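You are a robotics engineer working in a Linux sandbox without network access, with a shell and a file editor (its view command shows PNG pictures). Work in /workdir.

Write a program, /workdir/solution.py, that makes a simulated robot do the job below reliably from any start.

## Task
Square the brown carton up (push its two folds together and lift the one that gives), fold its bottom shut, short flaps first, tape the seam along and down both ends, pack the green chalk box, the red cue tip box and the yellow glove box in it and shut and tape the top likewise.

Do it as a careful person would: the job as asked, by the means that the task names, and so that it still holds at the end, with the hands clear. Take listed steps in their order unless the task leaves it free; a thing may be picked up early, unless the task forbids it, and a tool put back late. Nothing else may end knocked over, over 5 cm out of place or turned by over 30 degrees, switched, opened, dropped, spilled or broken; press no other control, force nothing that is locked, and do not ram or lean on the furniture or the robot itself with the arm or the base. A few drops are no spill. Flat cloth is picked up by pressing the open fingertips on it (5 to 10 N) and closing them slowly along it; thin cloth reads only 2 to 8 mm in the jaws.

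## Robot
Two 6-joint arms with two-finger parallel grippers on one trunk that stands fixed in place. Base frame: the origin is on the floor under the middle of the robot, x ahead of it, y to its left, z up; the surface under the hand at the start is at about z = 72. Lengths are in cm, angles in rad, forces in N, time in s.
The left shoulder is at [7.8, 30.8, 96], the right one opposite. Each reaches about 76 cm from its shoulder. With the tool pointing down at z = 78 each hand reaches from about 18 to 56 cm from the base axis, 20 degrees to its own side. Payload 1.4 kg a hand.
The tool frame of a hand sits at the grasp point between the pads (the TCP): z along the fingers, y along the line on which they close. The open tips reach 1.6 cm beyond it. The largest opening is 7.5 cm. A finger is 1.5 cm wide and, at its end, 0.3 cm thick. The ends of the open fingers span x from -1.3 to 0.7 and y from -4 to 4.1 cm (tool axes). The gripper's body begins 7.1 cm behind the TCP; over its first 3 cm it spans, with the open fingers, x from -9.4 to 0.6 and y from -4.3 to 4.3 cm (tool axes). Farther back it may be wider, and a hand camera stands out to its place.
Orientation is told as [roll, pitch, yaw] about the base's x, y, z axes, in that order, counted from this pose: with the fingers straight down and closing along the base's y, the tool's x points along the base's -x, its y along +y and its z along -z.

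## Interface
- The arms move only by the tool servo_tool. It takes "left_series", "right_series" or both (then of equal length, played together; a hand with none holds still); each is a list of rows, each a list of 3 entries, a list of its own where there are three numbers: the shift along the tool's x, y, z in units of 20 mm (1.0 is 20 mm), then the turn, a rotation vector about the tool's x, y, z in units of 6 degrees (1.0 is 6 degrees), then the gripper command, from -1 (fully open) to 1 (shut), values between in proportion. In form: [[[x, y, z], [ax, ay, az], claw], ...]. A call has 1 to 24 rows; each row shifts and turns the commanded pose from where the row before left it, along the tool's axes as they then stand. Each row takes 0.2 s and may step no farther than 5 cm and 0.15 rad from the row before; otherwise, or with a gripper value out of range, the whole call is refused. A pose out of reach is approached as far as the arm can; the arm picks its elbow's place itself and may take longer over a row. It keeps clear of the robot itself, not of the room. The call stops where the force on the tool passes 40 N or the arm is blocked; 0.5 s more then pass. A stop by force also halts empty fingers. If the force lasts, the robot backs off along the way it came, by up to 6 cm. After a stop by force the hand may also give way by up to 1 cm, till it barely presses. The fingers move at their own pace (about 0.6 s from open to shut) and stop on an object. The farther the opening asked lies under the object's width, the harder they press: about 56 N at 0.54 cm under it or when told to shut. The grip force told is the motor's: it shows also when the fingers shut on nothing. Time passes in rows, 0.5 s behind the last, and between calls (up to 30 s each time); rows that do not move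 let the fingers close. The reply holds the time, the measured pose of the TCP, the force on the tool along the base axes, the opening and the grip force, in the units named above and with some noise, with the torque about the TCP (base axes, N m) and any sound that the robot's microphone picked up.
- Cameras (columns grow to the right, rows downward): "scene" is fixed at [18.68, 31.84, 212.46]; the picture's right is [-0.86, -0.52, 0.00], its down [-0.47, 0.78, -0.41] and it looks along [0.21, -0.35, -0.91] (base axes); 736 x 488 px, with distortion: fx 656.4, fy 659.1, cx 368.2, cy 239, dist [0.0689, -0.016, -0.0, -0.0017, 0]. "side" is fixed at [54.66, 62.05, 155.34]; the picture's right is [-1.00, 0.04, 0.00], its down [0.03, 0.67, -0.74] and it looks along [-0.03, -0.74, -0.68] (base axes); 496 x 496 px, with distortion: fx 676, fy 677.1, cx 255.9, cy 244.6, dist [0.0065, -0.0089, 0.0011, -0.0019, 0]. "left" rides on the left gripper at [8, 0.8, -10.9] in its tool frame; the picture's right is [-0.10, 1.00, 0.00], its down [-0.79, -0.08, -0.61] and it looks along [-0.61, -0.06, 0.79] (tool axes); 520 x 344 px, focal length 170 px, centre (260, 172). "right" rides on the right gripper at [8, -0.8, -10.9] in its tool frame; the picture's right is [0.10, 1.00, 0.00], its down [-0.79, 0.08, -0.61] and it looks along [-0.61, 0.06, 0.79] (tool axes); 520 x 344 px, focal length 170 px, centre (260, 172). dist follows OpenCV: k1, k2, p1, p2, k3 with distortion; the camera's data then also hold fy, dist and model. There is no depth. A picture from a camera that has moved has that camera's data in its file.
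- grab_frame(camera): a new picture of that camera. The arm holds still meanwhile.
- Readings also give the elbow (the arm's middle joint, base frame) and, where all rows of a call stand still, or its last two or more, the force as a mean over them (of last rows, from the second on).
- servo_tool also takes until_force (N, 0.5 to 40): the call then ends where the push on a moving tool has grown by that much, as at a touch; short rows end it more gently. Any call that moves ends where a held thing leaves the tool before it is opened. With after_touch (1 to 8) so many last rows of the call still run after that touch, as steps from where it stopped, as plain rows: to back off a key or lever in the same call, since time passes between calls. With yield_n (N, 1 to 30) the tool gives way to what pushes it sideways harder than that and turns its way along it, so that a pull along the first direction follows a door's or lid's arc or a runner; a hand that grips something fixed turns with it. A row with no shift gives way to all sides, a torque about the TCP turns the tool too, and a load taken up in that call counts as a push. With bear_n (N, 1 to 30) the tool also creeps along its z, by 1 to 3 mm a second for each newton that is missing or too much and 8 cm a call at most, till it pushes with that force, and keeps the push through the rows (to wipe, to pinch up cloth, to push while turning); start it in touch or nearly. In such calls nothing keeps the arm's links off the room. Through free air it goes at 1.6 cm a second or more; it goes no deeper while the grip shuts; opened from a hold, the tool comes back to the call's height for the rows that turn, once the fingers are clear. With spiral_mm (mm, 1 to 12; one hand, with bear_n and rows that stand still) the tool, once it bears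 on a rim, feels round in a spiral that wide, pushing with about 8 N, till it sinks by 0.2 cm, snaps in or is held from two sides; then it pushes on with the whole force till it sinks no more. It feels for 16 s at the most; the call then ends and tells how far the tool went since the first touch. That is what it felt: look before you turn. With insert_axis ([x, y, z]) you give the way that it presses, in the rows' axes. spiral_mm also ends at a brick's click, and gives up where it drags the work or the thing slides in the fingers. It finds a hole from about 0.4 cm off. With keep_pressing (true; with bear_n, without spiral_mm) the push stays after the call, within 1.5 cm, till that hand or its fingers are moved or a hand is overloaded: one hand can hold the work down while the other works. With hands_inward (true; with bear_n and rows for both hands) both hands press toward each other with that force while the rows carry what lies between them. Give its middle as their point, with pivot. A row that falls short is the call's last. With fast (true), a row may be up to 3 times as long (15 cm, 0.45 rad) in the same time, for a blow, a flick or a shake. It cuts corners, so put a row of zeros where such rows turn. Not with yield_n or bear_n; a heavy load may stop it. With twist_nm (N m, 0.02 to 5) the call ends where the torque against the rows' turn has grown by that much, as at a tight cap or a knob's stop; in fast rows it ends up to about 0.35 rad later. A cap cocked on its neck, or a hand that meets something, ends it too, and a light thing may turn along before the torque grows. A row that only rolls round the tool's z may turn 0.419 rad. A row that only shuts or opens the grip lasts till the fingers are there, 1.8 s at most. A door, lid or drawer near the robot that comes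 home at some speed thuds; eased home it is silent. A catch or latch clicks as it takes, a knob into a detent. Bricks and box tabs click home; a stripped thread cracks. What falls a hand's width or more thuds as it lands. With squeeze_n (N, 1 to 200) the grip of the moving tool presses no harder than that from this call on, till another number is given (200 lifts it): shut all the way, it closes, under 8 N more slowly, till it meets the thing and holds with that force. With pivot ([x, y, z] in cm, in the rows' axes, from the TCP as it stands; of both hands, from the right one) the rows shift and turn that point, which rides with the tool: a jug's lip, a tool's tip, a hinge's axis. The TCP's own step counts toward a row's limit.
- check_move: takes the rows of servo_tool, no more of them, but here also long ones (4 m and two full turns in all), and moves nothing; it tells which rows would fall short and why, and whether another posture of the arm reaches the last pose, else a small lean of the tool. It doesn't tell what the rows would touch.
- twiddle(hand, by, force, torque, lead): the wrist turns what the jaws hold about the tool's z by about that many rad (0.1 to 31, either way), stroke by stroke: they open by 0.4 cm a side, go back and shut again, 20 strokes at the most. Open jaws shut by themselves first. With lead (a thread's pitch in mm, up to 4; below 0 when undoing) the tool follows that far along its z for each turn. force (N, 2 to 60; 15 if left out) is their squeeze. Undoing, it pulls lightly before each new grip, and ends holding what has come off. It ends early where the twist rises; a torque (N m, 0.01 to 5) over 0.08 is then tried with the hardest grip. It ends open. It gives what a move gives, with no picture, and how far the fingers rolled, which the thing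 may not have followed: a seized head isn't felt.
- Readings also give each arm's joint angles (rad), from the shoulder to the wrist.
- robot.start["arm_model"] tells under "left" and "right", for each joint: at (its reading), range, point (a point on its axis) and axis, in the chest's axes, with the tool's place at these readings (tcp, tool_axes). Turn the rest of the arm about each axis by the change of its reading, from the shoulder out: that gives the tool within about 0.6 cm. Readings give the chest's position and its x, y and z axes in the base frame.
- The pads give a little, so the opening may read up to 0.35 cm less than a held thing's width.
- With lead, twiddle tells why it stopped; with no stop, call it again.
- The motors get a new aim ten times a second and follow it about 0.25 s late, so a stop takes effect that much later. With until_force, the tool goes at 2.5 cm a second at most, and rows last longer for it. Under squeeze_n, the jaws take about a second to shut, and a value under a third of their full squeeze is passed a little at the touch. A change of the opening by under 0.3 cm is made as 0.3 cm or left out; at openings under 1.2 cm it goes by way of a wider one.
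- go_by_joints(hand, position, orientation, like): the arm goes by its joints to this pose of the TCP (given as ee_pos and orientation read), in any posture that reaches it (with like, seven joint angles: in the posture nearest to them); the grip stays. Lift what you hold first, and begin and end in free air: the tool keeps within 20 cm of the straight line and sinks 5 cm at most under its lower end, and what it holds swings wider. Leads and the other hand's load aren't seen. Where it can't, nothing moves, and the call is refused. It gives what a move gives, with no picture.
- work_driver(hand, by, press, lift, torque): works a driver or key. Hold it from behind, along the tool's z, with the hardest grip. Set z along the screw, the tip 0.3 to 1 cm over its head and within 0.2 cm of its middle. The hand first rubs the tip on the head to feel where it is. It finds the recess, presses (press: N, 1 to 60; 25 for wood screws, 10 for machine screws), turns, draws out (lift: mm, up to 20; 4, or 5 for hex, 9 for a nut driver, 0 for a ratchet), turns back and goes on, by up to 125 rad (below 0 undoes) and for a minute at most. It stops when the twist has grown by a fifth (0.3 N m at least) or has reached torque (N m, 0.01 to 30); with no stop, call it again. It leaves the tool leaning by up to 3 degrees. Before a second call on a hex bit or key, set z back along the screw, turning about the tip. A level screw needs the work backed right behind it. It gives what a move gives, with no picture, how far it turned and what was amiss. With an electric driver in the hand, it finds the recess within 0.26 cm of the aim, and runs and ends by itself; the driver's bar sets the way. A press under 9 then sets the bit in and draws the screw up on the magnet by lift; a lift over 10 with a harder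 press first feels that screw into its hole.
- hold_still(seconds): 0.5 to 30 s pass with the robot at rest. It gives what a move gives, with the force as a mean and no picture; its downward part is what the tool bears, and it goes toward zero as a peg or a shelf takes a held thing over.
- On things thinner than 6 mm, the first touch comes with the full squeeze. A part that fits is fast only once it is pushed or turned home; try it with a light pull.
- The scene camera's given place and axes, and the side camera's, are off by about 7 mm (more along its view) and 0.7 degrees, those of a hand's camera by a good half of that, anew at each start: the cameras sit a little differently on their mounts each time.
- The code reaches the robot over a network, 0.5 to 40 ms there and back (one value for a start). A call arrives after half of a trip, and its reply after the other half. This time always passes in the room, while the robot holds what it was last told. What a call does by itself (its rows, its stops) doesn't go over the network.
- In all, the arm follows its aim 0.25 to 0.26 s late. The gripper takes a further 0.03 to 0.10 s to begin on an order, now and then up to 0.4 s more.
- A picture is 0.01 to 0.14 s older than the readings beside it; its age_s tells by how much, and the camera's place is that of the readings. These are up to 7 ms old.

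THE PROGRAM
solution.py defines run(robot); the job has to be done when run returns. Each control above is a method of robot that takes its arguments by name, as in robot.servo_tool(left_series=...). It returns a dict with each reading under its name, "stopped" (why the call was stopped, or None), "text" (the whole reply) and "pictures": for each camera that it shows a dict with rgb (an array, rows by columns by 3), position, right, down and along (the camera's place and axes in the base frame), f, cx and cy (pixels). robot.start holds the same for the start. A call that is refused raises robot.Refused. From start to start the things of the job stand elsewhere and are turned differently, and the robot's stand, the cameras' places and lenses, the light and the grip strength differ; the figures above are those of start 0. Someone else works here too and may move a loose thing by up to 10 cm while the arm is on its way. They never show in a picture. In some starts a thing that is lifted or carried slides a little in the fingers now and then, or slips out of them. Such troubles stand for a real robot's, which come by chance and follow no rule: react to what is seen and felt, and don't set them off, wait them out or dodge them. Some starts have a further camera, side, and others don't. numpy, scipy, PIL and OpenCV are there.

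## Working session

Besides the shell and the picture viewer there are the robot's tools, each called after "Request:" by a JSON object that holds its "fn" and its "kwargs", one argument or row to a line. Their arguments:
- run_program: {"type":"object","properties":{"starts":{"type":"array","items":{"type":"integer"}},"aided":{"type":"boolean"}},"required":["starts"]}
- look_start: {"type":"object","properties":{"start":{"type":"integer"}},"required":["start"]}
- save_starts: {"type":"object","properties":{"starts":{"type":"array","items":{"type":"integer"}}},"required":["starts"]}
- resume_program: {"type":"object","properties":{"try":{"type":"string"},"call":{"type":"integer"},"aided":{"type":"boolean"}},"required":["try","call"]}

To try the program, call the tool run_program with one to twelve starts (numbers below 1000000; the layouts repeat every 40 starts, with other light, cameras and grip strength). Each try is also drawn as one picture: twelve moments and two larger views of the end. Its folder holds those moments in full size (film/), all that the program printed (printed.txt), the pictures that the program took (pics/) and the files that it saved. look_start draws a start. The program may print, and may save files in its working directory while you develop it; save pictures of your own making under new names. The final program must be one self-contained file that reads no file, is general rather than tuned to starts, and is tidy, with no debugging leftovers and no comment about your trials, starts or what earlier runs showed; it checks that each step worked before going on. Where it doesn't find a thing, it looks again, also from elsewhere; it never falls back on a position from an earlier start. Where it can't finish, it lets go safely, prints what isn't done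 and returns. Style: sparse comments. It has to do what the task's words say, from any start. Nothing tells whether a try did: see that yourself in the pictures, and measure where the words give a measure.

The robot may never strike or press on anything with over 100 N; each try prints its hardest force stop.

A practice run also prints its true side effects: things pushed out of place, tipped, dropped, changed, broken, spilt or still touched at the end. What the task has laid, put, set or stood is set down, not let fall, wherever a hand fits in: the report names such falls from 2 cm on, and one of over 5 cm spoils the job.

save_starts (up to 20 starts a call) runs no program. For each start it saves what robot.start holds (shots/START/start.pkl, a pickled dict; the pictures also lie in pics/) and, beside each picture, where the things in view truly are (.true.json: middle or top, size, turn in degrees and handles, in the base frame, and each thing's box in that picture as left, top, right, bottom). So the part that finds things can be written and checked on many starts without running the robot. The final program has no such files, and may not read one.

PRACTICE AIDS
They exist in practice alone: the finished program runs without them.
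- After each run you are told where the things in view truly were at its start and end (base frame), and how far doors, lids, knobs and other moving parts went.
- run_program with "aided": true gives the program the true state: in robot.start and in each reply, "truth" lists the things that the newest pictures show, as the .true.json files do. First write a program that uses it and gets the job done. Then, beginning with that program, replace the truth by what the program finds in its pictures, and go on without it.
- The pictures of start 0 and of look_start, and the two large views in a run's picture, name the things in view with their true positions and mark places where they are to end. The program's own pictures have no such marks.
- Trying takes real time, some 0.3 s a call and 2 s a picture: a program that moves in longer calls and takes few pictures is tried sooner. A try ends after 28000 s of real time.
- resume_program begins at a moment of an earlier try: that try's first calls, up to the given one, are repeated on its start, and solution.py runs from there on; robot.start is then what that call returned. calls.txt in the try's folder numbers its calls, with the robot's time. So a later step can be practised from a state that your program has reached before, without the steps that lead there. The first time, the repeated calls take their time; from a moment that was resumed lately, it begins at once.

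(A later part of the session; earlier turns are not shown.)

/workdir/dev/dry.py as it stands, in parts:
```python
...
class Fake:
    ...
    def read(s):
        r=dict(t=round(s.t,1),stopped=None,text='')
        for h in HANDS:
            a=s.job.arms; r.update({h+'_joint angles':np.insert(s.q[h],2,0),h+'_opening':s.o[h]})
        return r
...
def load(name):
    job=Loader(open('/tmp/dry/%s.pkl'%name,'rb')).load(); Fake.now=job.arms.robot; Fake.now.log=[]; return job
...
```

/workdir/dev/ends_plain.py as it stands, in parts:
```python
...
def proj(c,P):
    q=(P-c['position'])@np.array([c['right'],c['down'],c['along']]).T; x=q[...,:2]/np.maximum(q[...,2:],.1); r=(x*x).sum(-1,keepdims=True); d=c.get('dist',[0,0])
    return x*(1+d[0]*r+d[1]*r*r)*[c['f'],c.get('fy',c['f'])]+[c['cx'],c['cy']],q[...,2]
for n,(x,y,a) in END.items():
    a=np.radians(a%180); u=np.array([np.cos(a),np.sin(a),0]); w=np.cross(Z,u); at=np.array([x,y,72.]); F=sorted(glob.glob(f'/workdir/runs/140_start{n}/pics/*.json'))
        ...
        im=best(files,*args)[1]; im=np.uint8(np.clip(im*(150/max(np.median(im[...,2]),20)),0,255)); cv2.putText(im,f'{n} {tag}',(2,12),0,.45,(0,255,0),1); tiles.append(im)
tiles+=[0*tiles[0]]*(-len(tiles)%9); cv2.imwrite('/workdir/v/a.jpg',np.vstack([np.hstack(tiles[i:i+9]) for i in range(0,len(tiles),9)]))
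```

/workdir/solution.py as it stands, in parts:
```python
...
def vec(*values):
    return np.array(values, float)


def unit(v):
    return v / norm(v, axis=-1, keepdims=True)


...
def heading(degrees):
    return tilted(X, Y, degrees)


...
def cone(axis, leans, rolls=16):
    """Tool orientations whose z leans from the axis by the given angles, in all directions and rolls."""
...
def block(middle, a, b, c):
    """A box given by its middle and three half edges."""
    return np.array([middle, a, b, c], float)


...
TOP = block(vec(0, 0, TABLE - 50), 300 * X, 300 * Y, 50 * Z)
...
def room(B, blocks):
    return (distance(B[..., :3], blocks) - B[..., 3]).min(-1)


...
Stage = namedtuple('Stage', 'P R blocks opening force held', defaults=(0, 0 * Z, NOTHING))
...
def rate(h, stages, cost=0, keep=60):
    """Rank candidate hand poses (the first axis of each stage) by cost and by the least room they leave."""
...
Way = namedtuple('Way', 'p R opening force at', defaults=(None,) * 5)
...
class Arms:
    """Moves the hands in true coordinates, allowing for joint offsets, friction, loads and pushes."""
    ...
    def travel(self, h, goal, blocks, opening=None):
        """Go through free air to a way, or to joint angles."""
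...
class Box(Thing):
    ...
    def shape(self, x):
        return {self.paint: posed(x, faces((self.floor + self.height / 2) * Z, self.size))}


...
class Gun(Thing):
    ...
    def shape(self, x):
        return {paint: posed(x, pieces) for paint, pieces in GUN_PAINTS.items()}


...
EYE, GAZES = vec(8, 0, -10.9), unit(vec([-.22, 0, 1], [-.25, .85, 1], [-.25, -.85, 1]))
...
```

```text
Stopped while packing the yellow box: it does not get there. Not done: packing the yellow box; folding its top shut; taping its top; putting the tape gun back; drawing the hands back

start 399: the program ran to its end; ended at 1424 s after 786 calls; force stops 0; side effects: none; picture: runs/144_start399/film.png
truly, at the start (base frame, cm): brown carton middle [48.4, 1.5, 72.2], turned -151.0 degrees; green chalk box middle [54.2, 26.2, 73.4], turned -164.0 degrees; brown carton inside top [46.2, 5.4, 79.8], turned -151.0 degrees; red cue tip box middle [66.1, 19.5, 73.5], turned -140.0 degrees; yellow glove box middle [72.9, 2.3, 73.7], turned 152.0 degrees; brown carton right bottom flap middle [28.1, -0.2, 72.4], turned to -0.0 degrees (shut 90.0, open 0.0); brown carton back wall middle [35.3, -5.8, 73.1], turned to 178.0 degrees (shut 90.0, open 0.0); brown carton back bottom flap middle [30.9, 1.9, 73.1], turned to 0.0 degrees (shut 90.0, open 0.0); brown carton back top flap middle [39.6, -13.6, 73.1], turned to 0.0 degrees (shut 90.0, open 0.0); brown carton front bottom flap middle [44.0, 9.3, 72.2], turned to 0.0 degrees (shut 90.0, open 0.0); red tape gun middle [16.7, -28.4, 74.9], turned -61.0 degrees; brown carton left bottom flap middle [47.3, 10.6, 72.8], turned to 0.0 degrees (shut 90.0, open 0.0); brown carton left wall middle [51.4, 3.2, 72.8],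 turned to 2.0 degrees (shut 90.0, open 0.0); brown carton front top flap middle [52.7, -6.2, 72.2], turned to 0.0 degrees (shut 90.0, open 0.0); brown carton left top flap middle [55.6, -4.2, 72.8], turned to 0.0 degrees (shut 90.0, open 0.0); carton leaflet middle [58.9, -29.5, 85.3], turned -130.0 degrees
truly, at the end (base frame, cm): brown carton middle [37.8, -6.6, 77.2], turned 142.0 degrees; green chalk box middle [45.9, 0.4, 74.0], turned 146.0 degrees; brown carton inside top [42.5, -0.5, 72.8], turned 142.0 degrees; red cue tip box middle [43.5, -5.1, 74.2], turned 141.0 degrees; yellow glove box middle [42.0, -0.5, 77.1], turned 45.0 degrees; brown carton right top flap middle [36.6, 4.3, 81.9], turned to 90.1 degrees (shut 90.0, open 0.0); brown carton back top flap middle [44.4, 2.9, 82.3], turned to 90.3 degrees (shut 90.0, open 0.0); brown carton right wall middle [33.5, 6.5, 77.2], turned to 87.8 degrees (shut 90.0, open 0.0); red tape gun middle [15.5, -28.7, 74.9], turned -62.0 degrees; brown carton back wall middle [46.8, 5.9, 77.2], turned to 92.2 degrees (shut 90.0, open 0.0); brown carton front top flap middle [40.1, -3.6, 82.3], turned to 90.3 degrees (shut 90.0, open 0.0); carton leaflet middle [58.9, -29.1, 85.3], turned -130.0 degrees; brown carton right bottom flap middle [36.6, 4.3, 72.7], turned to 92.0 degrees (shut 90.0, open 0.0); brown carton left top flap middle [48.0, -5.0, 81.9], turned to 90.0 degrees (shut 90.0, open 0.0); brown carton back bottom flap middle [44.4, 2.9, 72.2], turned to 90.0 degrees (shut 90.0, open 0.0); brown carton left wall middle [51.1, -7.2, 77.2], turned to 87.8 degrees (shut 90.0, open 0.0)
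truly, parts that move: brown carton right bottom flap turns from 90 (shut) to 0 (open) degrees: -0 at the start, -0 to 158.1 on the way, 92 at the end; brown carton back wall turns from 90 (shut) to 0 (open) degrees: 178 at the start, 45 to 178 on the way, 92.2 at the end; brown carton back bottom flap turns from 90 (shut) to 0 (open) degrees: 0 at the start, -13 to 90.5 on the way, 90 at the end; brown carton back top flap turns from 90 (shut) to 0 (open) degrees: 0 at the start, -1 to 90.3 on the way, 90.3 at the end; brown carton front bottom flap turns from 90 (shut) to 0 (open) degrees: 0 at the start, -9.7 to 90.4 on the way, 90 at the end; brown carton left bottom flap turns from 90 (shut) to 0 (open) degrees: 0 at the start, -4 to 157 on the way, 89.7 at the end; brown carton left wall turns from 90 (shut) to 0 (open) degrees: 2 at the start, 2 to 135 on the way, 87.8 at the end; brown carton front top flap turns from 90 (shut) to 0 (open) degrees: 0 at the start, -2.2 to 90.3 on the way, 90.3 at the end
Trouble: a flap does not go down
The carton is packed and taped.

start 400: the program ran to its end; ended at 1265 s after 660 calls; force stops 0; side effects: none; picture: runs/144_start400/film.png
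truly, at the start (base frame, cm): brown carton middle [50.3, -22.5, 72.2], turned -154.0 degrees; green chalk box middle [42.4, 1.7, 73.4], turned 29.0 degrees; brown carton inside top [48.4, -18.5, 79.8], turned -154.0 degrees; red cue tip box middle [56.1, 2.3, 73.5], turned -144.0 degrees; yellow glove box middle [68.5, -4.1, 73.7], turned -32.0 degrees; brown carton back bottom flap middle [33.0, -21.0, 73.1], turned to 0.0 degrees (shut 90.0, open 0.0); brown carton right bottom flap middle [30.0, -22.9, 72.4], turned to -0.0 degrees (shut 90.0, open 0.0); brown carton back wall middle [36.8, -29.0, 73.1], turned to 178.0 degrees (shut 90.0, open 0.0); brown carton front bottom flap middle [46.5, -14.5, 72.2], turned to 0.0 degrees (shut 90.0, open 0.0); brown carton back top flap middle [40.7, -37.0, 73.1], turned to 0.0 degrees (shut 90.0, open 0.0); brown carton left bottom flap middle [49.8, -13.3, 72.8], turned to 0.0 degrees (shut 90.0, open 0.0); brown carton left wall middle [53.5, -21.0, 72.8], turned to 2.0 degrees (shut 90.0, open 0.0); brown carton front top flap middle [54.2, -30.5, 72.2], turned to 0.0 degrees (shut 90.0, open 0.0); brown carton left top flap middle [57.2, -28.6, 72.8], turned to 0.0 degrees (shut 90.0, open 0.0); red tape gun middle [17.5, -49.2, 74.9], turned -21.0 degrees
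truly, at the end (base frame, cm): brown carton middle [46.0, -7.9, 77.2], turned -27.0 degrees; green chalk box middle [46.6, -13.5, 74.1], turned -28.0 degrees; brown carton inside top [42.5, -14.7, 72.8], turned -27.0 degrees; red cue tip box middle [44.1, -18.9, 74.2], turned 153.0 degrees; yellow glove box middle [42.9, -14.8, 77.1], turned -118.0 degrees; brown carton back top flap middle [41.3, -18.4, 82.3], turned to 90.3 degrees (shut 90.0, open 0.0); brown carton back wall middle [39.6, -21.8, 77.2], turned to 92.6 degrees (shut 90.0, open 0.0); brown carton left top flap middle [36.3, -11.3, 81.7], turned to 92.6 degrees (shut 90.0, open 0.0); brown carton right top flap middle [49.3, -18.4, 81.9], turned to 90.1 degrees (shut 90.0, open 0.0); brown carton front top flap middle [44.3, -11.3, 82.3], turned to 90.3 degrees (shut 90.0, open 0.0); brown carton left wall middle [32.8, -9.7, 77.2], turned to 87.4 degrees (shut 90.0, open 0.0); brown carton right wall middle [52.7, -20.0, 77.2], turned to 87.4 degrees (shut 90.0, open 0.0); brown carton back bottom flap middle [41.3, -18.4, 72.2], turned to 90.0 degrees (shut 90.0, open 0.0); red tape gun middle [17.4, -48.1, 74.9], turned -33.0 degrees; brown carton left bottom flap middle [36.3, -11.3, 72.6], turned to 90.7 degrees (shut 90.0, open 0.0); brown carton front bottom flap middle [44.3, -11.3, 72.2], turned to 90.0 degrees (shut 90.0, open 0.0)
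truly, parts that move: brown carton back bottom flap turns from 90 (shut) to 0 (open) degrees: 0 at the start, -3.8 to 90.3 on the way, 90 at the end; brown carton right bottom flap turns from 90 (shut) to 0 (open) degrees: -0 at the start, -2.4 to 151.4 on the way, 89.7 at the end; brown carton back wall turns from 90 (shut) to 0 (open) degrees: 178 at the start, 45 to 178 on the way, 92.6 at the end; brown carton front bottom flap turns from 90 (shut) to 0 (open) degrees: 0 at the start, -1.1 to 90.4 on the way, 90 at the end; brown carton back top flap turns from 90 (shut) to 0 (open) degrees: 0 at the start, -0.5 to 90.3 on the way, 90.3 at the end; brown carton left bottom flap turns from 90 (shut) to 0 (open) degrees: 0 at the start, 0 to 155.6 on the way, 90.7 at the end; brown carton left wall turns from 90 (shut) to 0 (open) degrees: 2 at the start, 2 to 135 on the way, 87.4 at the end; brown carton front top flap turns from 90 (shut) to 0 (open) degrees: 0 at the start, -0.1 to 90.4 on the way, 90.3 at the end
The carton is packed and taped.

start 401: the program ran to its end; ended at 1288 s after 723 calls; force stops 0; side effects: none; picture: runs/144_start401/film.png
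truly, at the start (base frame, cm): brown carton middle [45.4, -18.8, 72.2], turned -119.0 degrees; green chalk box middle [56.8, 6.6, 73.4], turned -8.0 degrees; brown carton inside top [41.5, -16.7, 79.8], turned -119.0 degrees; red cue tip box middle [64.3, -4.2, 73.5], turned -147.0 degrees; yellow glove box middle [75.7, -15.9, 73.7], turned 136.0 degrees; brown carton back bottom flap middle [30.5, -27.7, 73.1], turned to 0.0 degrees (shut 90.0, open 0.0); brown carton back wall middle [38.3, -32.0, 73.1], turned to 178.0 degrees (shut 90.0, open 0.0); brown carton front bottom flap middle [37.6, -14.6, 72.2], turned to 0.0 degrees (shut 90.0, open 0.0); brown carton left bottom flap middle [39.6, -11.7, 72.8], turned to 0.0 degrees (shut 90.0, open 0.0); brown carton left wall middle [47.1, -15.7, 72.8], turned to 2.0 degrees (shut 90.0, open 0.0); brown carton back top flap middle [46.1, -36.2, 73.1], turned to 0.0 degrees (shut 90.0, open 0.0); brown carton front top flap middle [53.2, -23.1, 72.2], turned to 0.0 degrees (shut 90.0, open 0.0); brown carton left top flap middle [54.6, -19.8, 72.8], turned to 0.0 degrees (shut 90.0, open 0.0); red tape gun middle [22.0, -46.0, 74.9], turned -46.0 degrees; carton leaflet middle [61.0, -54.1, 85.3], turned -150.0 degrees
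truly, at the end (base frame, cm): brown carton middle [41.6, -13.8, 77.2], turned 145.0 degrees; green chalk box middle [49.7, -6.2, 74.0], turned -32.0 degrees; brown carton inside top [46.0, -7.5, 72.8], turned 145.0 degrees; red cue tip box middle [46.4, -11.5, 74.2], turned 145.0 degrees; yellow glove box middle [45.5, -6.9, 77.1], turned -123.0 degrees; brown carton front top flap middle [43.8, -10.7, 82.3], turned to 90.3 degrees (shut 90.0, open 0.0); brown carton right top flap middle [39.8, -3.1, 81.7], turned to 92.5 degrees (shut 90.0, open 0.0); red tape gun middle [23.3, -45.5, 74.9], turned -59.0 degrees; brown carton right wall middle [36.6, -1.0, 77.2], turned to 87.9 degrees (shut 90.0, open 0.0); brown carton back top flap middle [47.7, -4.0, 82.3], turned to 90.3 degrees (shut 90.0, open 0.0); brown carton left top flap middle [51.7, -11.7, 81.9], turned to 90.0 degrees (shut 90.0, open 0.0); brown carton back wall middle [49.9, -0.9, 77.2], turned to 92.1 degrees (shut 90.0, open 0.0); brown carton left wall middle [54.9, -13.7, 77.2], turned to 87.9 degrees (shut 90.0, open 0.0); brown carton front bottom flap middle [43.8, -10.7, 72.2], turned to 90.0 degrees (shut 90.0, open 0.0); brown carton left bottom flap middle [51.7, -11.7, 72.5], turned to 89.7 degrees (shut 90.0, open 0.0); brown carton back bottom flap middle [47.7, -4.0, 72.2], turned to 90.0 degrees (shut 90.0, open 0.0)
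truly, parts that move: brown carton back bottom flap turns from 90 (shut) to 0 (open) degrees: 0 at the start, -1.2 to 90.5 on the way, 90 at the end; brown carton back wall turns from 90 (shut) to 0 (open) degrees: 178 at the start, 45 to 178 on the way, 92.1 at the end; brown carton front bottom flap turns from 90 (shut) to 0 (open) degrees: 0 at the start, -0.7 to 90.4 on the way, 90 at the end; brown carton left bottom flap turns from 90 (shut) to 0 (open) degrees: 0 at the start, -1.4 to 157.5 on the way, 89.7 at the end; brown carton left wall turns from 90 (shut) to 0 (open) degrees: 2 at the start, 2 to 135 on the way, 87.9 at the end; brown carton back top flap turns from 90 (shut) to 0 (open) degrees: 0 at the start, 0 to 90.3 on the way, 90.3 at the end; brown carton front top flap turns from 90 (shut) to 0 (open) degrees: 0 at the start, -2.3 to 90.3 on the way, 90.3 at the end; brown carton left top flap turns from 90 (shut) to 0 (open) degrees: 0 at the start, 0 to 143.8 on the way, 90 at the end
Trouble: the arms have no room for it
The carton is packed and taped.

start 402: the program ran to its end; ended at 1282 s after 675 calls; force stops 0; side effects: none; picture: runs/144_start402/film.png
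truly, at the start (base frame, cm): brown carton middle [49.1, -1.1, 72.2], turned -135.0 degrees; green chalk box middle [50.1, 25.5, 73.4], turned 30.0 degrees; brown carton inside top [46.0, 2.1, 79.8], turned -135.0 degrees; red cue tip box middle [65.9, 17.1, 73.5], turned -142.0 degrees; yellow glove box middle [70.9, 5.9, 73.7], turned -83.0 degrees; brown carton back bottom flap middle [32.3, -5.4, 73.1], turned to 0.0 degrees (shut 90.0, open 0.0); brown carton back wall middle [38.5, -11.7, 73.1], turned to 178.0 degrees (shut 90.0, open 0.0); brown carton left bottom flap middle [45.6, 7.4, 72.8], turned to 0.0 degrees (shut 90.0, open 0.0); brown carton back top flap middle [44.8, -17.9, 73.1], turned to 0.0 degrees (shut 90.0, open 0.0); brown carton front bottom flap middle [42.9, 5.2, 72.2], turned to 0.0 degrees (shut 90.0, open 0.0); red tape gun middle [19.7, -24.6, 74.9], turned -45.0 degrees; brown carton left wall middle [51.6, 1.4, 72.8], turned to 2.0 degrees (shut 90.0, open 0.0); brown carton front top flap middle [55.4, -7.3, 72.2], turned to 0.0 degrees (shut 90.0, open 0.0); brown carton left top flap middle [57.6, -4.6, 72.8], turned to 0.0 degrees (shut 90.0, open 0.0); carton leaflet middle [67.8, -30.3, 85.3], turned -135.0 degrees
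truly, at the end (base frame, cm): brown carton middle [47.5, 0.2, 77.2], turned -41.0 degrees; green chalk box middle [46.8, -4.6, 74.0], turned -38.0 degrees; brown carton inside top [42.4, -5.6, 72.8], turned -41.0 degrees; red cue tip box middle [43.9, -10.6, 74.2], turned 141.0 degrees; yellow glove box middle [42.7, -6.3, 77.1], turned -134.0 degrees; brown carton left top flap middle [37.1, -0.9, 81.7], turned to 93.4 degrees (shut 90.0, open 0.0); red tape gun middle [19.6, -24.5, 74.9], turned -46.0 degrees; brown carton back top flap middle [40.3, -8.9, 82.3], turned to 90.3 degrees (shut 90.0, open 0.0); brown carton front top flap middle [45.0, -2.7, 82.3], turned to 90.3 degrees (shut 90.0, open 0.0); brown carton left wall middle [34.2, 1.5, 77.2], turned to 88.0 degrees (shut 90.0, open 0.0); brown carton back wall middle [37.8, -11.8, 77.2], turned to 92.0 degrees (shut 90.0, open 0.0); brown carton right top flap middle [48.1, -10.7, 81.9], turned to 90.0 degrees (shut 90.0, open 0.0); brown carton left bottom flap middle [37.1, -0.9, 72.5], turned to 89.7 degrees (shut 90.0, open 0.0); brown carton right wall middle [51.1, -13.1, 77.2], turned to 88.0 degrees (shut 90.0, open 0.0); brown carton back bottom flap middle [40.3, -8.9, 72.2], turned to 90.0 degrees (shut 90.0, open 0.0); brown carton front bottom flap middle [45.0, -2.7, 72.2], turned to 90.0 degrees (shut 90.0, open 0.0)
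truly, parts that move: brown carton back bottom flap turns from 90 (shut) to 0 (open) degrees: 0 at the start, -2.3 to 90.3 on the way, 90 at the end; brown carton back wall turns from 90 (shut) to 0 (open) degrees: 178 at the start, 45 to 178 on the way, 92 at the end; brown carton left bottom flap turns from 90 (shut) to 0 (open) degrees: 0 at the start, 0 to 151.4 on the way, 89.7 at the end; brown carton back top flap turns from 90 (shut) to 0 (open) degrees: 0 at the start, -6.5 to 90.3 on the way, 90.3 at the end; brown carton front bottom flap turns from 90 (shut) to 0 (open) degrees: 0 at the start, -1.2 to 90.3 on the way, 90 at the end; brown carton left wall turns from 90 (shut) to 0 (open) degrees: 2 at the start, 2 to 135 on the way, 88 at the end; brown carton front top flap turns from 90 (shut) to 0 (open) degrees: 0 at the start, -0.1 to 90.3 on the way, 90.3 at the end; brown carton left top flap turns from 90 (shut) to 0 (open) degrees: 0 at the start, -1.6 to 155.6 on the way, 93.4 at the end
The carton is packed and taped.
```

```bash
cd /workdir; cp solution.py solution_run144.bak; cat > /tmp/e7.py <<'E'
import cv2,glob,json,numpy as np
src=open('/workdir/dev/ends_plain.py').read(); exec(src[:src.index('for n,(x,y,a)')])
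END={393:(42.5,-6.2,137),394:(42.1,-10.5,-47),395:(42.9,-6.8,138),396:(43.7,-11.5,135),397:(41.9,-5.0,137),399:(42.5,-.5,142),400:(42.5,-14.7,-27),401:(46,-7.5,145),402:(42.4,-5.6,-41)}
for n,(x,y,a) in END.items():
    a=np.radians(a%180); u=np.array([np.cos(a),np.sin(a),0]); w=np.cross(Z,u); at=np.array([x,y,72.])
    num=lambda f:int(f.split('/')[-1].split('_')[0])
    F=sorted(glob.glob(f'/workdir/runs/144_start{n}/pics/*.json'),key=num); N=[num(f) for f in F]
    F=F[np.flatnonzero(np.diff(N)>=27)[-1]+1:]
    for tag,(p,e1,e2,nrm,h1,h2,m) in (('top',(at+10.6*Z,u,w,Z,14,10.7,1)),('near',(at+5.2*Z+11.4*u,w,Z,u,11,8.5,2)),('far',(at+5.2*Z-11.4*u,-w,Z,-u,11,8.5,2))):
        res=[]
        for f in F:
            if tag=='top' and 'scene' not in f: continue
            c=json.load(open(f)); s,t=np.meshgrid(np.linspace(-h1,h1,156),np.linspace(h2,-h2,120)); px,z=proj(c,p+s[...,None]*e1+t[...,None]*e2); v=c['position']-p
            if v@nrm<=0: continue
            rgb=cv2.imread(f[:-4]+'png'); ok=(((px>0)&(px<rgb.shape[1::-1])).all(-1)&(z>1)).mean(); im=cv2.remap(rgb,np.float32(px),None,1); mid=im[30:90,40:116].astype(float)
            res.append(((v@nrm/np.linalg.norm(v))**2/np.linalg.norm(v)*c['f']*ok**2*((mid[...,2]>1.35*mid[...,0]+3)&(mid[...,2]>45)).mean()**4,num(f),im))
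        res.sort(key=lambda r:-r[0]); res=(res+[(0,0,np.zeros((120,156,3),np.uint8))]*2)[:m]
        for _,k,im in res:
            im=np.uint8(np.clip(im*(140/max(np.median(im[...,2]),40)),0,255)); cv2.putText(im,f'{n} {tag} {k}',(2,12),0,.45,(0,255,0),1); tiles.append(im)
tiles+=[0*tiles[0]]*(-len(tiles)%10)
cv2.imwrite('/workdir/v/a.jpg',np.vstack([np.hstack(tiles[i:i+10]) for i in range(0,len(tiles),10)]))
E
python3 /tmp/e7.py; grep -n "def pack" -A48 src/h_job.py
```

```text
470:    def packing_places(self, box, enough):
471-        """Where the carton and a box have to be for one hand to take the box and lower it in, or else to get nearer to that."""
472-        bench, carton, most = self.bench, self.bench.carton, 52 if SLOTS[box.paint][0] else 46
473-        blocks = bench.blocks(carton, box)
474-        back, along = bench.inside(carton.at)
475-        stands = np.vstack([carton.x[:3], self.grid((12, 15), np.arange(16, 70, 3), [carton.x[2]]),
476-                            self.grid((back, back + 4), along + vec(-8, -4, 4, 8, 13), [carton.x[2]])])
477-        stands = stands[carton.meeting(carton.toward(stands, 6), bench.blocks(carton)[1:] + [UNDER_PLATE]) < .15]
478-        spots = self.slides(box, blocks)
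479-        spots = np.vstack([box.x, spots[box.gap(spots) < 18]])
480-        i, j = combinations(range(len(stands)), range(len(spots)))
481-        paths = np.linspace(box.at + Z, spots * [1, 1, 0] + (TABLE + 1) * Z, 8, axis=1)
482-        clear = np.array([distance(paths, carton.but(x).blocks()[:4]) for x in stands])
483-        far, barred = [], []
484-        for h in HANDS:
485-            stand, spot, out = ((x - BASE[h]) * [1, 1, 0] for x in (stands[i], spots[j], box.x))
486-            far.append(np.maximum(norm(stand, axis=1) - most + 2, 0)
487-                       + np.maximum(norm(spot, axis=1) - most, 0) * np.where(j, 1.5, 1))
488-            barred.append(5 * max(norm(out) - 74, 0)
489-                          + (norm(out) > 64) * np.maximum(19 - abs(np.cross(stand, unit(out))[:, 2]), 0) * 2)
490-        cost = (6 * (i > 0) + carton.gap(stands)[i] / 4 + 4 * (j > 0) + box.gap(spots)[j] / 6 + np.min(far, 0) + np.min(barred, 0)
491-                + (j > 0) * (unless(clear.min(2).ravel() > 4.5) + np.maximum(9 - clear[..., -1].ravel(), 0)))
492-
493-        def check(x):
494-            there = carton.but(x[:3])
495-            if not box.gap(x[3:]):
496-                return packing(there, box, blocks).room
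497-            spare = 2 * sliding(box, x[3:], blocks + [grown(b, .6) for b in there.blocks()]).room - 1
498-            return spare if spare < -.5 else np.clip(packing(there, box.but(x[3:]), blocks).room, -.5, spare)
499-
500-        found = cheapest(np.c_[stands[i], spots[j]], cost, check, 110, enough)
501-        return found[:3], found[3:]
502-
503:    def pack(self, box):
504-        bench, carton, before = self.bench, self.bench.carton, self.troubles
505-
506-        def planner():
507-            return packing(carton, box, bench.blocks(carton, box))
508-
509-        def done():
510-            if not box.floor and (abs((box.at - carton.at) @ carton.axes)[:2] < [9, 6]).all():
511-                box.floor = SLOTS[box.paint][1]
512-            return box.floor and not self.arms.carrying(*HANDS)
513-
514-        def act():
515-            bench.look(box)
516-            if box.on_edge:
517-                return self.topple(box)
518-            wanted = .3 + .3 * min(self.troubles - before, 4)
519-            if planner().room < wanted:
520-                stand, spot = self.packing_places(box, wanted + .3)
521-                if carton.gap(stand) > 1.5:
522-                    return self.drag(stand)
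523-                if box.gap(spot) > 1:
524-                    return self.slide(box, spot)
525-            planned, (h, ways) = carton.but([]), self.perform(box, planner)
526-            self.perform(carton, lambda: lowering(carton, planned, box, h, ways))
527-
528-        self.until(done, act, lambda: carton, 16)
529-
530-    def put_gun_back(self):
531-        gun, goal = self.bench.gun, self.home.x
532-        self.bench.look(gun)
533-        with suppress(Trouble):
534-            self.move_gun(lambda: goal, lambda: gun.near(goal, 2.5, 15), 6)
535-        self.move_gun(lambda: goal, lambda: gun.near(goal, 4, 22), 4)
536-
537-    def begin(self):
538-        self.bench.survey()
539-        self.home, self.work = self.bench.gun.but([]), self.working_place()
540-
541-    def rest(self):
542-        for h in HANDS:
543-            self.bench.go(h, TOUR[h][-1])
544-
545-    def steps(self):
546-        return [('finding the things', self.begin), ('squaring the carton up', self.square), ('standing it up', self.stand_up),
547-                ('folding its bottom shut', self.fold), ('taping its bottom', self.tape), ('turning it over', self.turn_over),
548-                *((f'packing the {box.name}', lambda box=box: self.pack(box)) for box in self.bench.boxes),
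549-                ('folding its top shut', self.fold), ('taping its top', self.tape),
550-                ('putting the tape gun back', self.put_gun_back), ('drawing the hands back', self.rest)]
551-
```

View /workdir/v/a.jpg

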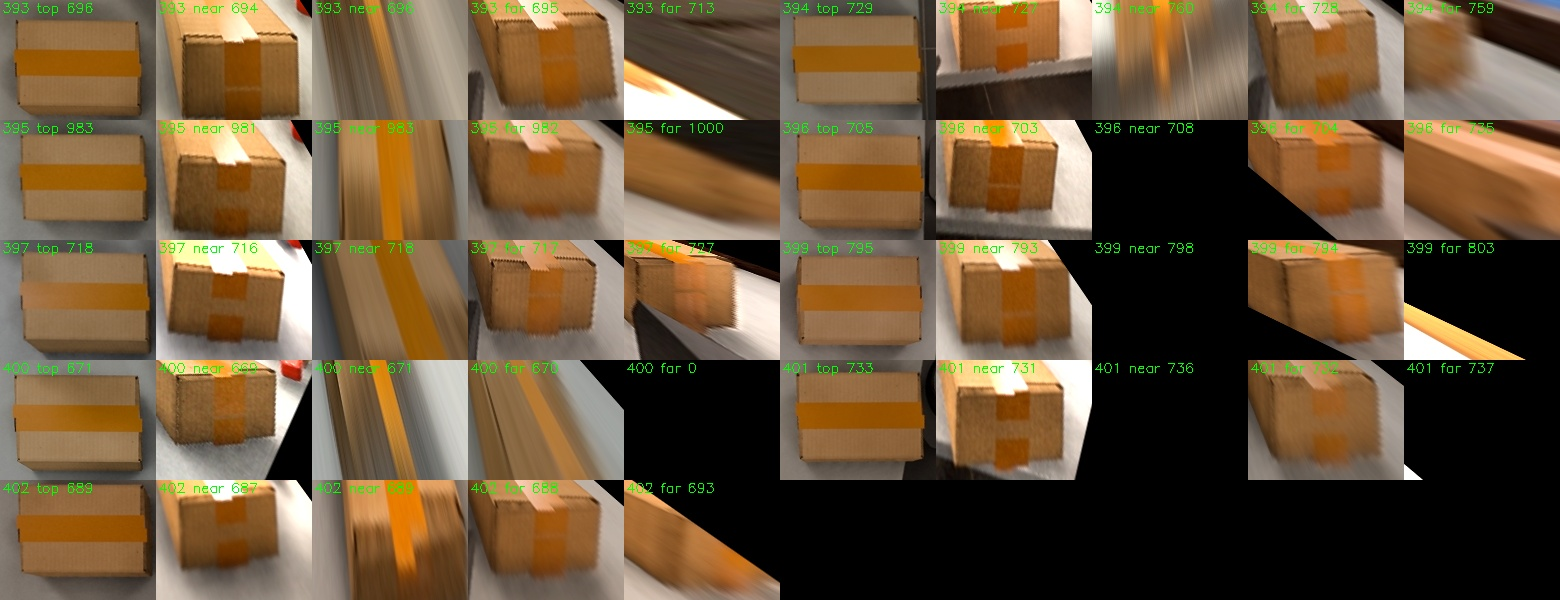

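View /workdir/runs/144_start398/film.png

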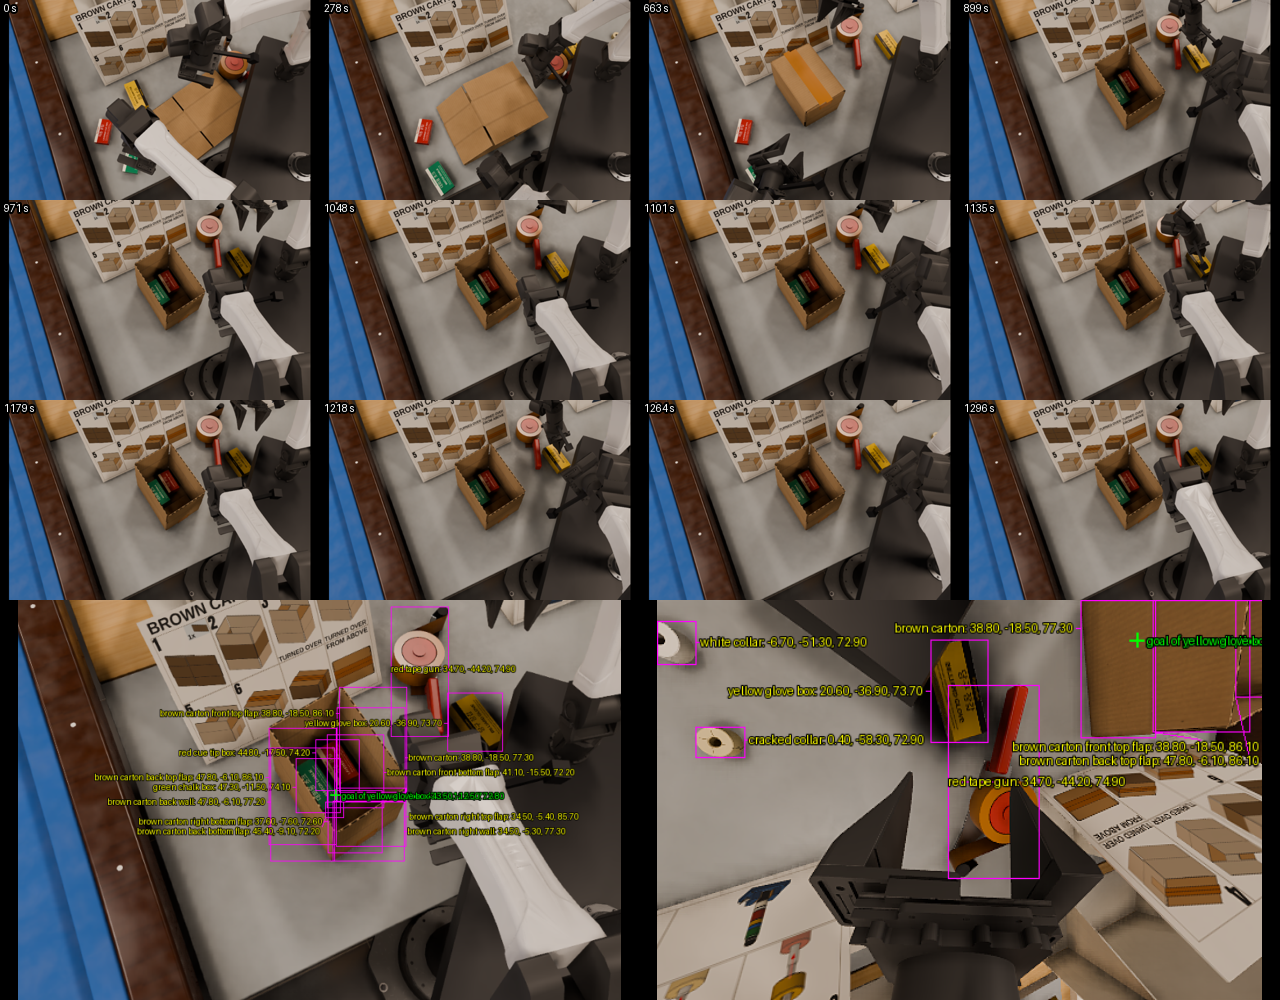

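```bash
cd /workdir; tail -1 runs/144_start400/calls.txt; cp solution_run144.bak solution.py; cat >> solution.py <<'E'


def run(robot):
    arms, h = Arms(robot), 'right'
    wall, out = vec(52.7, -19.9, 77), heading(-27)
    blocks = [TOP, block(vec(42.5, -14.7, 72), 13 * out, 9 * np.cross(Z, out), 12 * Z)]
    for far, side in ((9, 6), (12, 0)):
        R = cone(-Z, (0, 15, 30, 45, 60), 12)
        eye = wall + far * out + side * np.cross(Z, out) + 18 * Z
        P = eye - R @ EYE
        o = rate(h, [Stage(P, R, blocks, 7.5)], 10 * (1 - (R @ vec(-.35, 0, .94)) @ unit(wall - eye)), 1)
        i = o.index[0]
        print(P[i], o.room[0], o.cost[0])
        if robot is None:
            continue
        arms.travel(h, Way(P[i], R[i], 7.5), blocks)
        robot.grab_frame(camera=h)
E
python3 - <<'E'
import runpy,pickle,types
S=runpy.run_path('/workdir/solution.py'); st=pickle.load(open('/workdir/shots/0/start.pkl','rb'))
class R:
    start=st
    def grab_frame(s,camera): pass
S['Arms'].travel=lambda *a,**k:None
S['run'](R())
E
```

```text
660 1265.1 s servo_tool
[ 65.35952225 -11.69216052  83.5603231 ] 3.0 4.069584475198709
[ 59.397778   -25.9378565   82.09622148] 0.9249058788212672 0.572324034036078
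```

Request:
{"fn": "resume_program", "kwargs": {
  "try": "144_start400",
  "call": 660
}}

```text
start 400: the program ran to its end; ended at 1283 s after 8 calls; force stops 0; side effects: none; picture: runs/145_start400/film.png
truly, at the start (base frame, cm): brown carton middle [50.3, -22.5, 72.2], turned -154.0 degrees; green chalk box middle [42.4, 1.7, 73.4], turned 29.0 degrees; brown carton inside top [48.4, -18.5, 79.8], turned -154.0 degrees; red cue tip box middle [56.1, 2.3, 73.5], turned -144.0 degrees; yellow glove box middle [68.5, -4.1, 73.7], turned -32.0 degrees; brown carton back bottom flap middle [33.0, -21.0, 73.1], turned to 0.0 degrees (shut 90.0, open 0.0); brown carton right bottom flap middle [30.0, -22.9, 72.4], turned to -0.0 degrees (shut 90.0, open 0.0); brown carton back wall middle [36.8, -29.0, 73.1], turned to 178.0 degrees (shut 90.0, open 0.0); brown carton front bottom flap middle [46.5, -14.5, 72.2], turned to 0.0 degrees (shut 90.0, open 0.0); brown carton back top flap middle [40.7, -37.0, 73.1], turned to 0.0 degrees (shut 90.0, open 0.0); brown carton left bottom flap middle [49.8, -13.3, 72.8], turned to 0.0 degrees (shut 90.0, open 0.0); brown carton left wall middle [53.5, -21.0, 72.8], turned to 2.0 degrees (shut 90.0, open 0.0); brown carton front top flap middle [54.2, -30.5, 72.2], turned to 0.0 degrees (shut 90.0, open 0.0); brown carton left top flap middle [57.2, -28.6, 72.8], turned to 0.0 degrees (shut 90.0, open 0.0); red tape gun middle [17.5, -49.2, 74.9], turned -21.0 degrees
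truly, at the end (base frame, cm): brown carton middle [46.0, -7.9, 77.2], turned -27.0 degrees; green chalk box middle [46.6, -13.5, 74.1], turned -28.0 degrees; brown carton inside top [42.5, -14.7, 72.8], turned -27.0 degrees; red cue tip box middle [44.1, -18.9, 74.2], turned 153.0 degrees; yellow glove box middle [42.9, -14.8, 77.1], turned -118.0 degrees; brown carton right wall middle [52.7, -20.0, 77.2], turned to 87.4 degrees (shut 90.0, open 0.0); brown carton right top flap middle [49.3, -18.4, 81.9], turned to 90.1 degrees (shut 90.0, open 0.0); brown carton right bottom flap middle [49.3, -18.4, 72.5], turned to 89.7 degrees (shut 90.0, open 0.0); carton leaflet middle [72.9, -39.4, 85.3], turned -140.0 degrees; brown carton back top flap middle [41.3, -18.4, 82.3], turned to 90.3 degrees (shut 90.0, open 0.0); brown carton back wall middle [39.6, -21.8, 77.2], turned to 92.6 degrees (shut 90.0, open 0.0); brown carton front top flap middle [44.3, -11.3, 82.3], turned to 90.3 degrees (shut 90.0, open 0.0); brown carton back bottom flap middle [41.3, -18.4, 72.2], turned to 90.0 degrees (shut 90.0, open 0.0); brown carton front bottom flap middle [44.3, -11.3, 72.2], turned to 90.0 degrees (shut 90.0, open 0.0); brown carton left top flap middle [36.3, -11.3, 81.7], turned to 92.6 degrees (shut 90.0, open 0.0); brown carton left bottom flap middle [36.3, -11.3, 72.6], turned to 90.7 degrees (shut 90.0, open 0.0)
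truly, parts that move: brown carton back bottom flap turns from 90 (shut) to 0 (open) degrees: 0 at the start, -3.8 to 90.3 on the way, 90 at the end; brown carton right bottom flap turns from 90 (shut) to 0 (open) degrees: -0 at the start, -2.4 to 151.4 on the way, 89.7 at the end; brown carton back wall turns from 90 (shut) to 0 (open) degrees: 178 at the start, 45 to 178 on the way, 92.6 at the end; brown carton front bottom flap turns from 90 (shut) to 0 (open) degrees: 0 at the start, -1.1 to 90.4 on the way, 90 at the end; brown carton back top flap turns from 90 (shut) to 0 (open) degrees: 0 at the start, -0.5 to 90.3 on the way, 90.3 at the end; brown carton left bottom flap turns from 90 (shut) to 0 (open) degrees: 0 at the start, 0 to 155.6 on the way, 90.7 at the end; brown carton left wall turns from 90 (shut) to 0 (open) degrees: 2 at the start, 2 to 135 on the way, 87.4 at the end; brown carton front top flap turns from 90 (shut) to 0 (open) degrees: 0 at the start, -0.1 to 90.4 on the way, 90.3 at the end
[ 65.35952225 -11.69216052  83.5603231 ] 3.0 4.069584475198709
[ 59.397778   -25.9378565   82.09622148] 0.9249058788212672 0.572324034036078
```

```bash
cd /workdir; cp solution_run144.bak solution.py; cmp solution.py runs/144_start393/solution.py && python3 -m py_compile solution.py && echo "solution.py = version of run 144"; grep -c "^def run" solution.py; grep -n "open(\|pickle\|truth" solution.py; python3 - <<'E'
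import cv2,glob,numpy as np
F=sorted(glob.glob('/workdir/runs/145_start400/pics/*_right.png'),key=lambda f:int(f.split('/')[-1].split('_')[0]))[-2:]
print([f.split('/')[-1] for f in F]); cv2.imwrite('/workdir/v/a.jpg',np.hstack([cv2.imread(f) for f in F]))
E
```

```text
solution.py = version of run 144
1
['718_right.png', '722_right.png']
```

View /workdir/v/a.jpg

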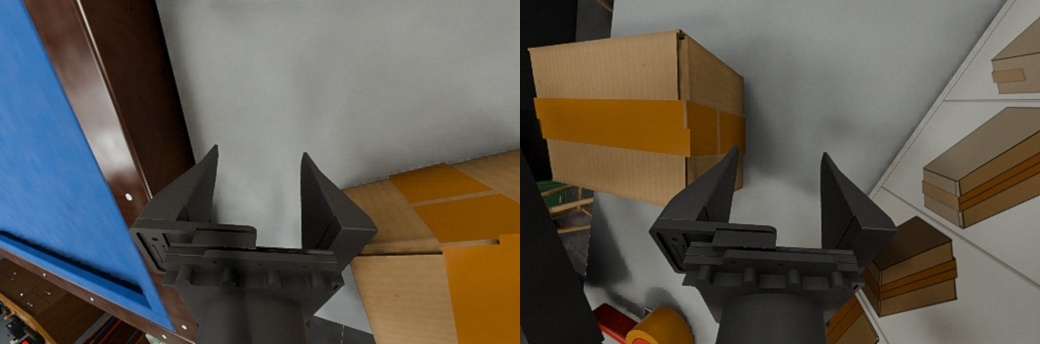

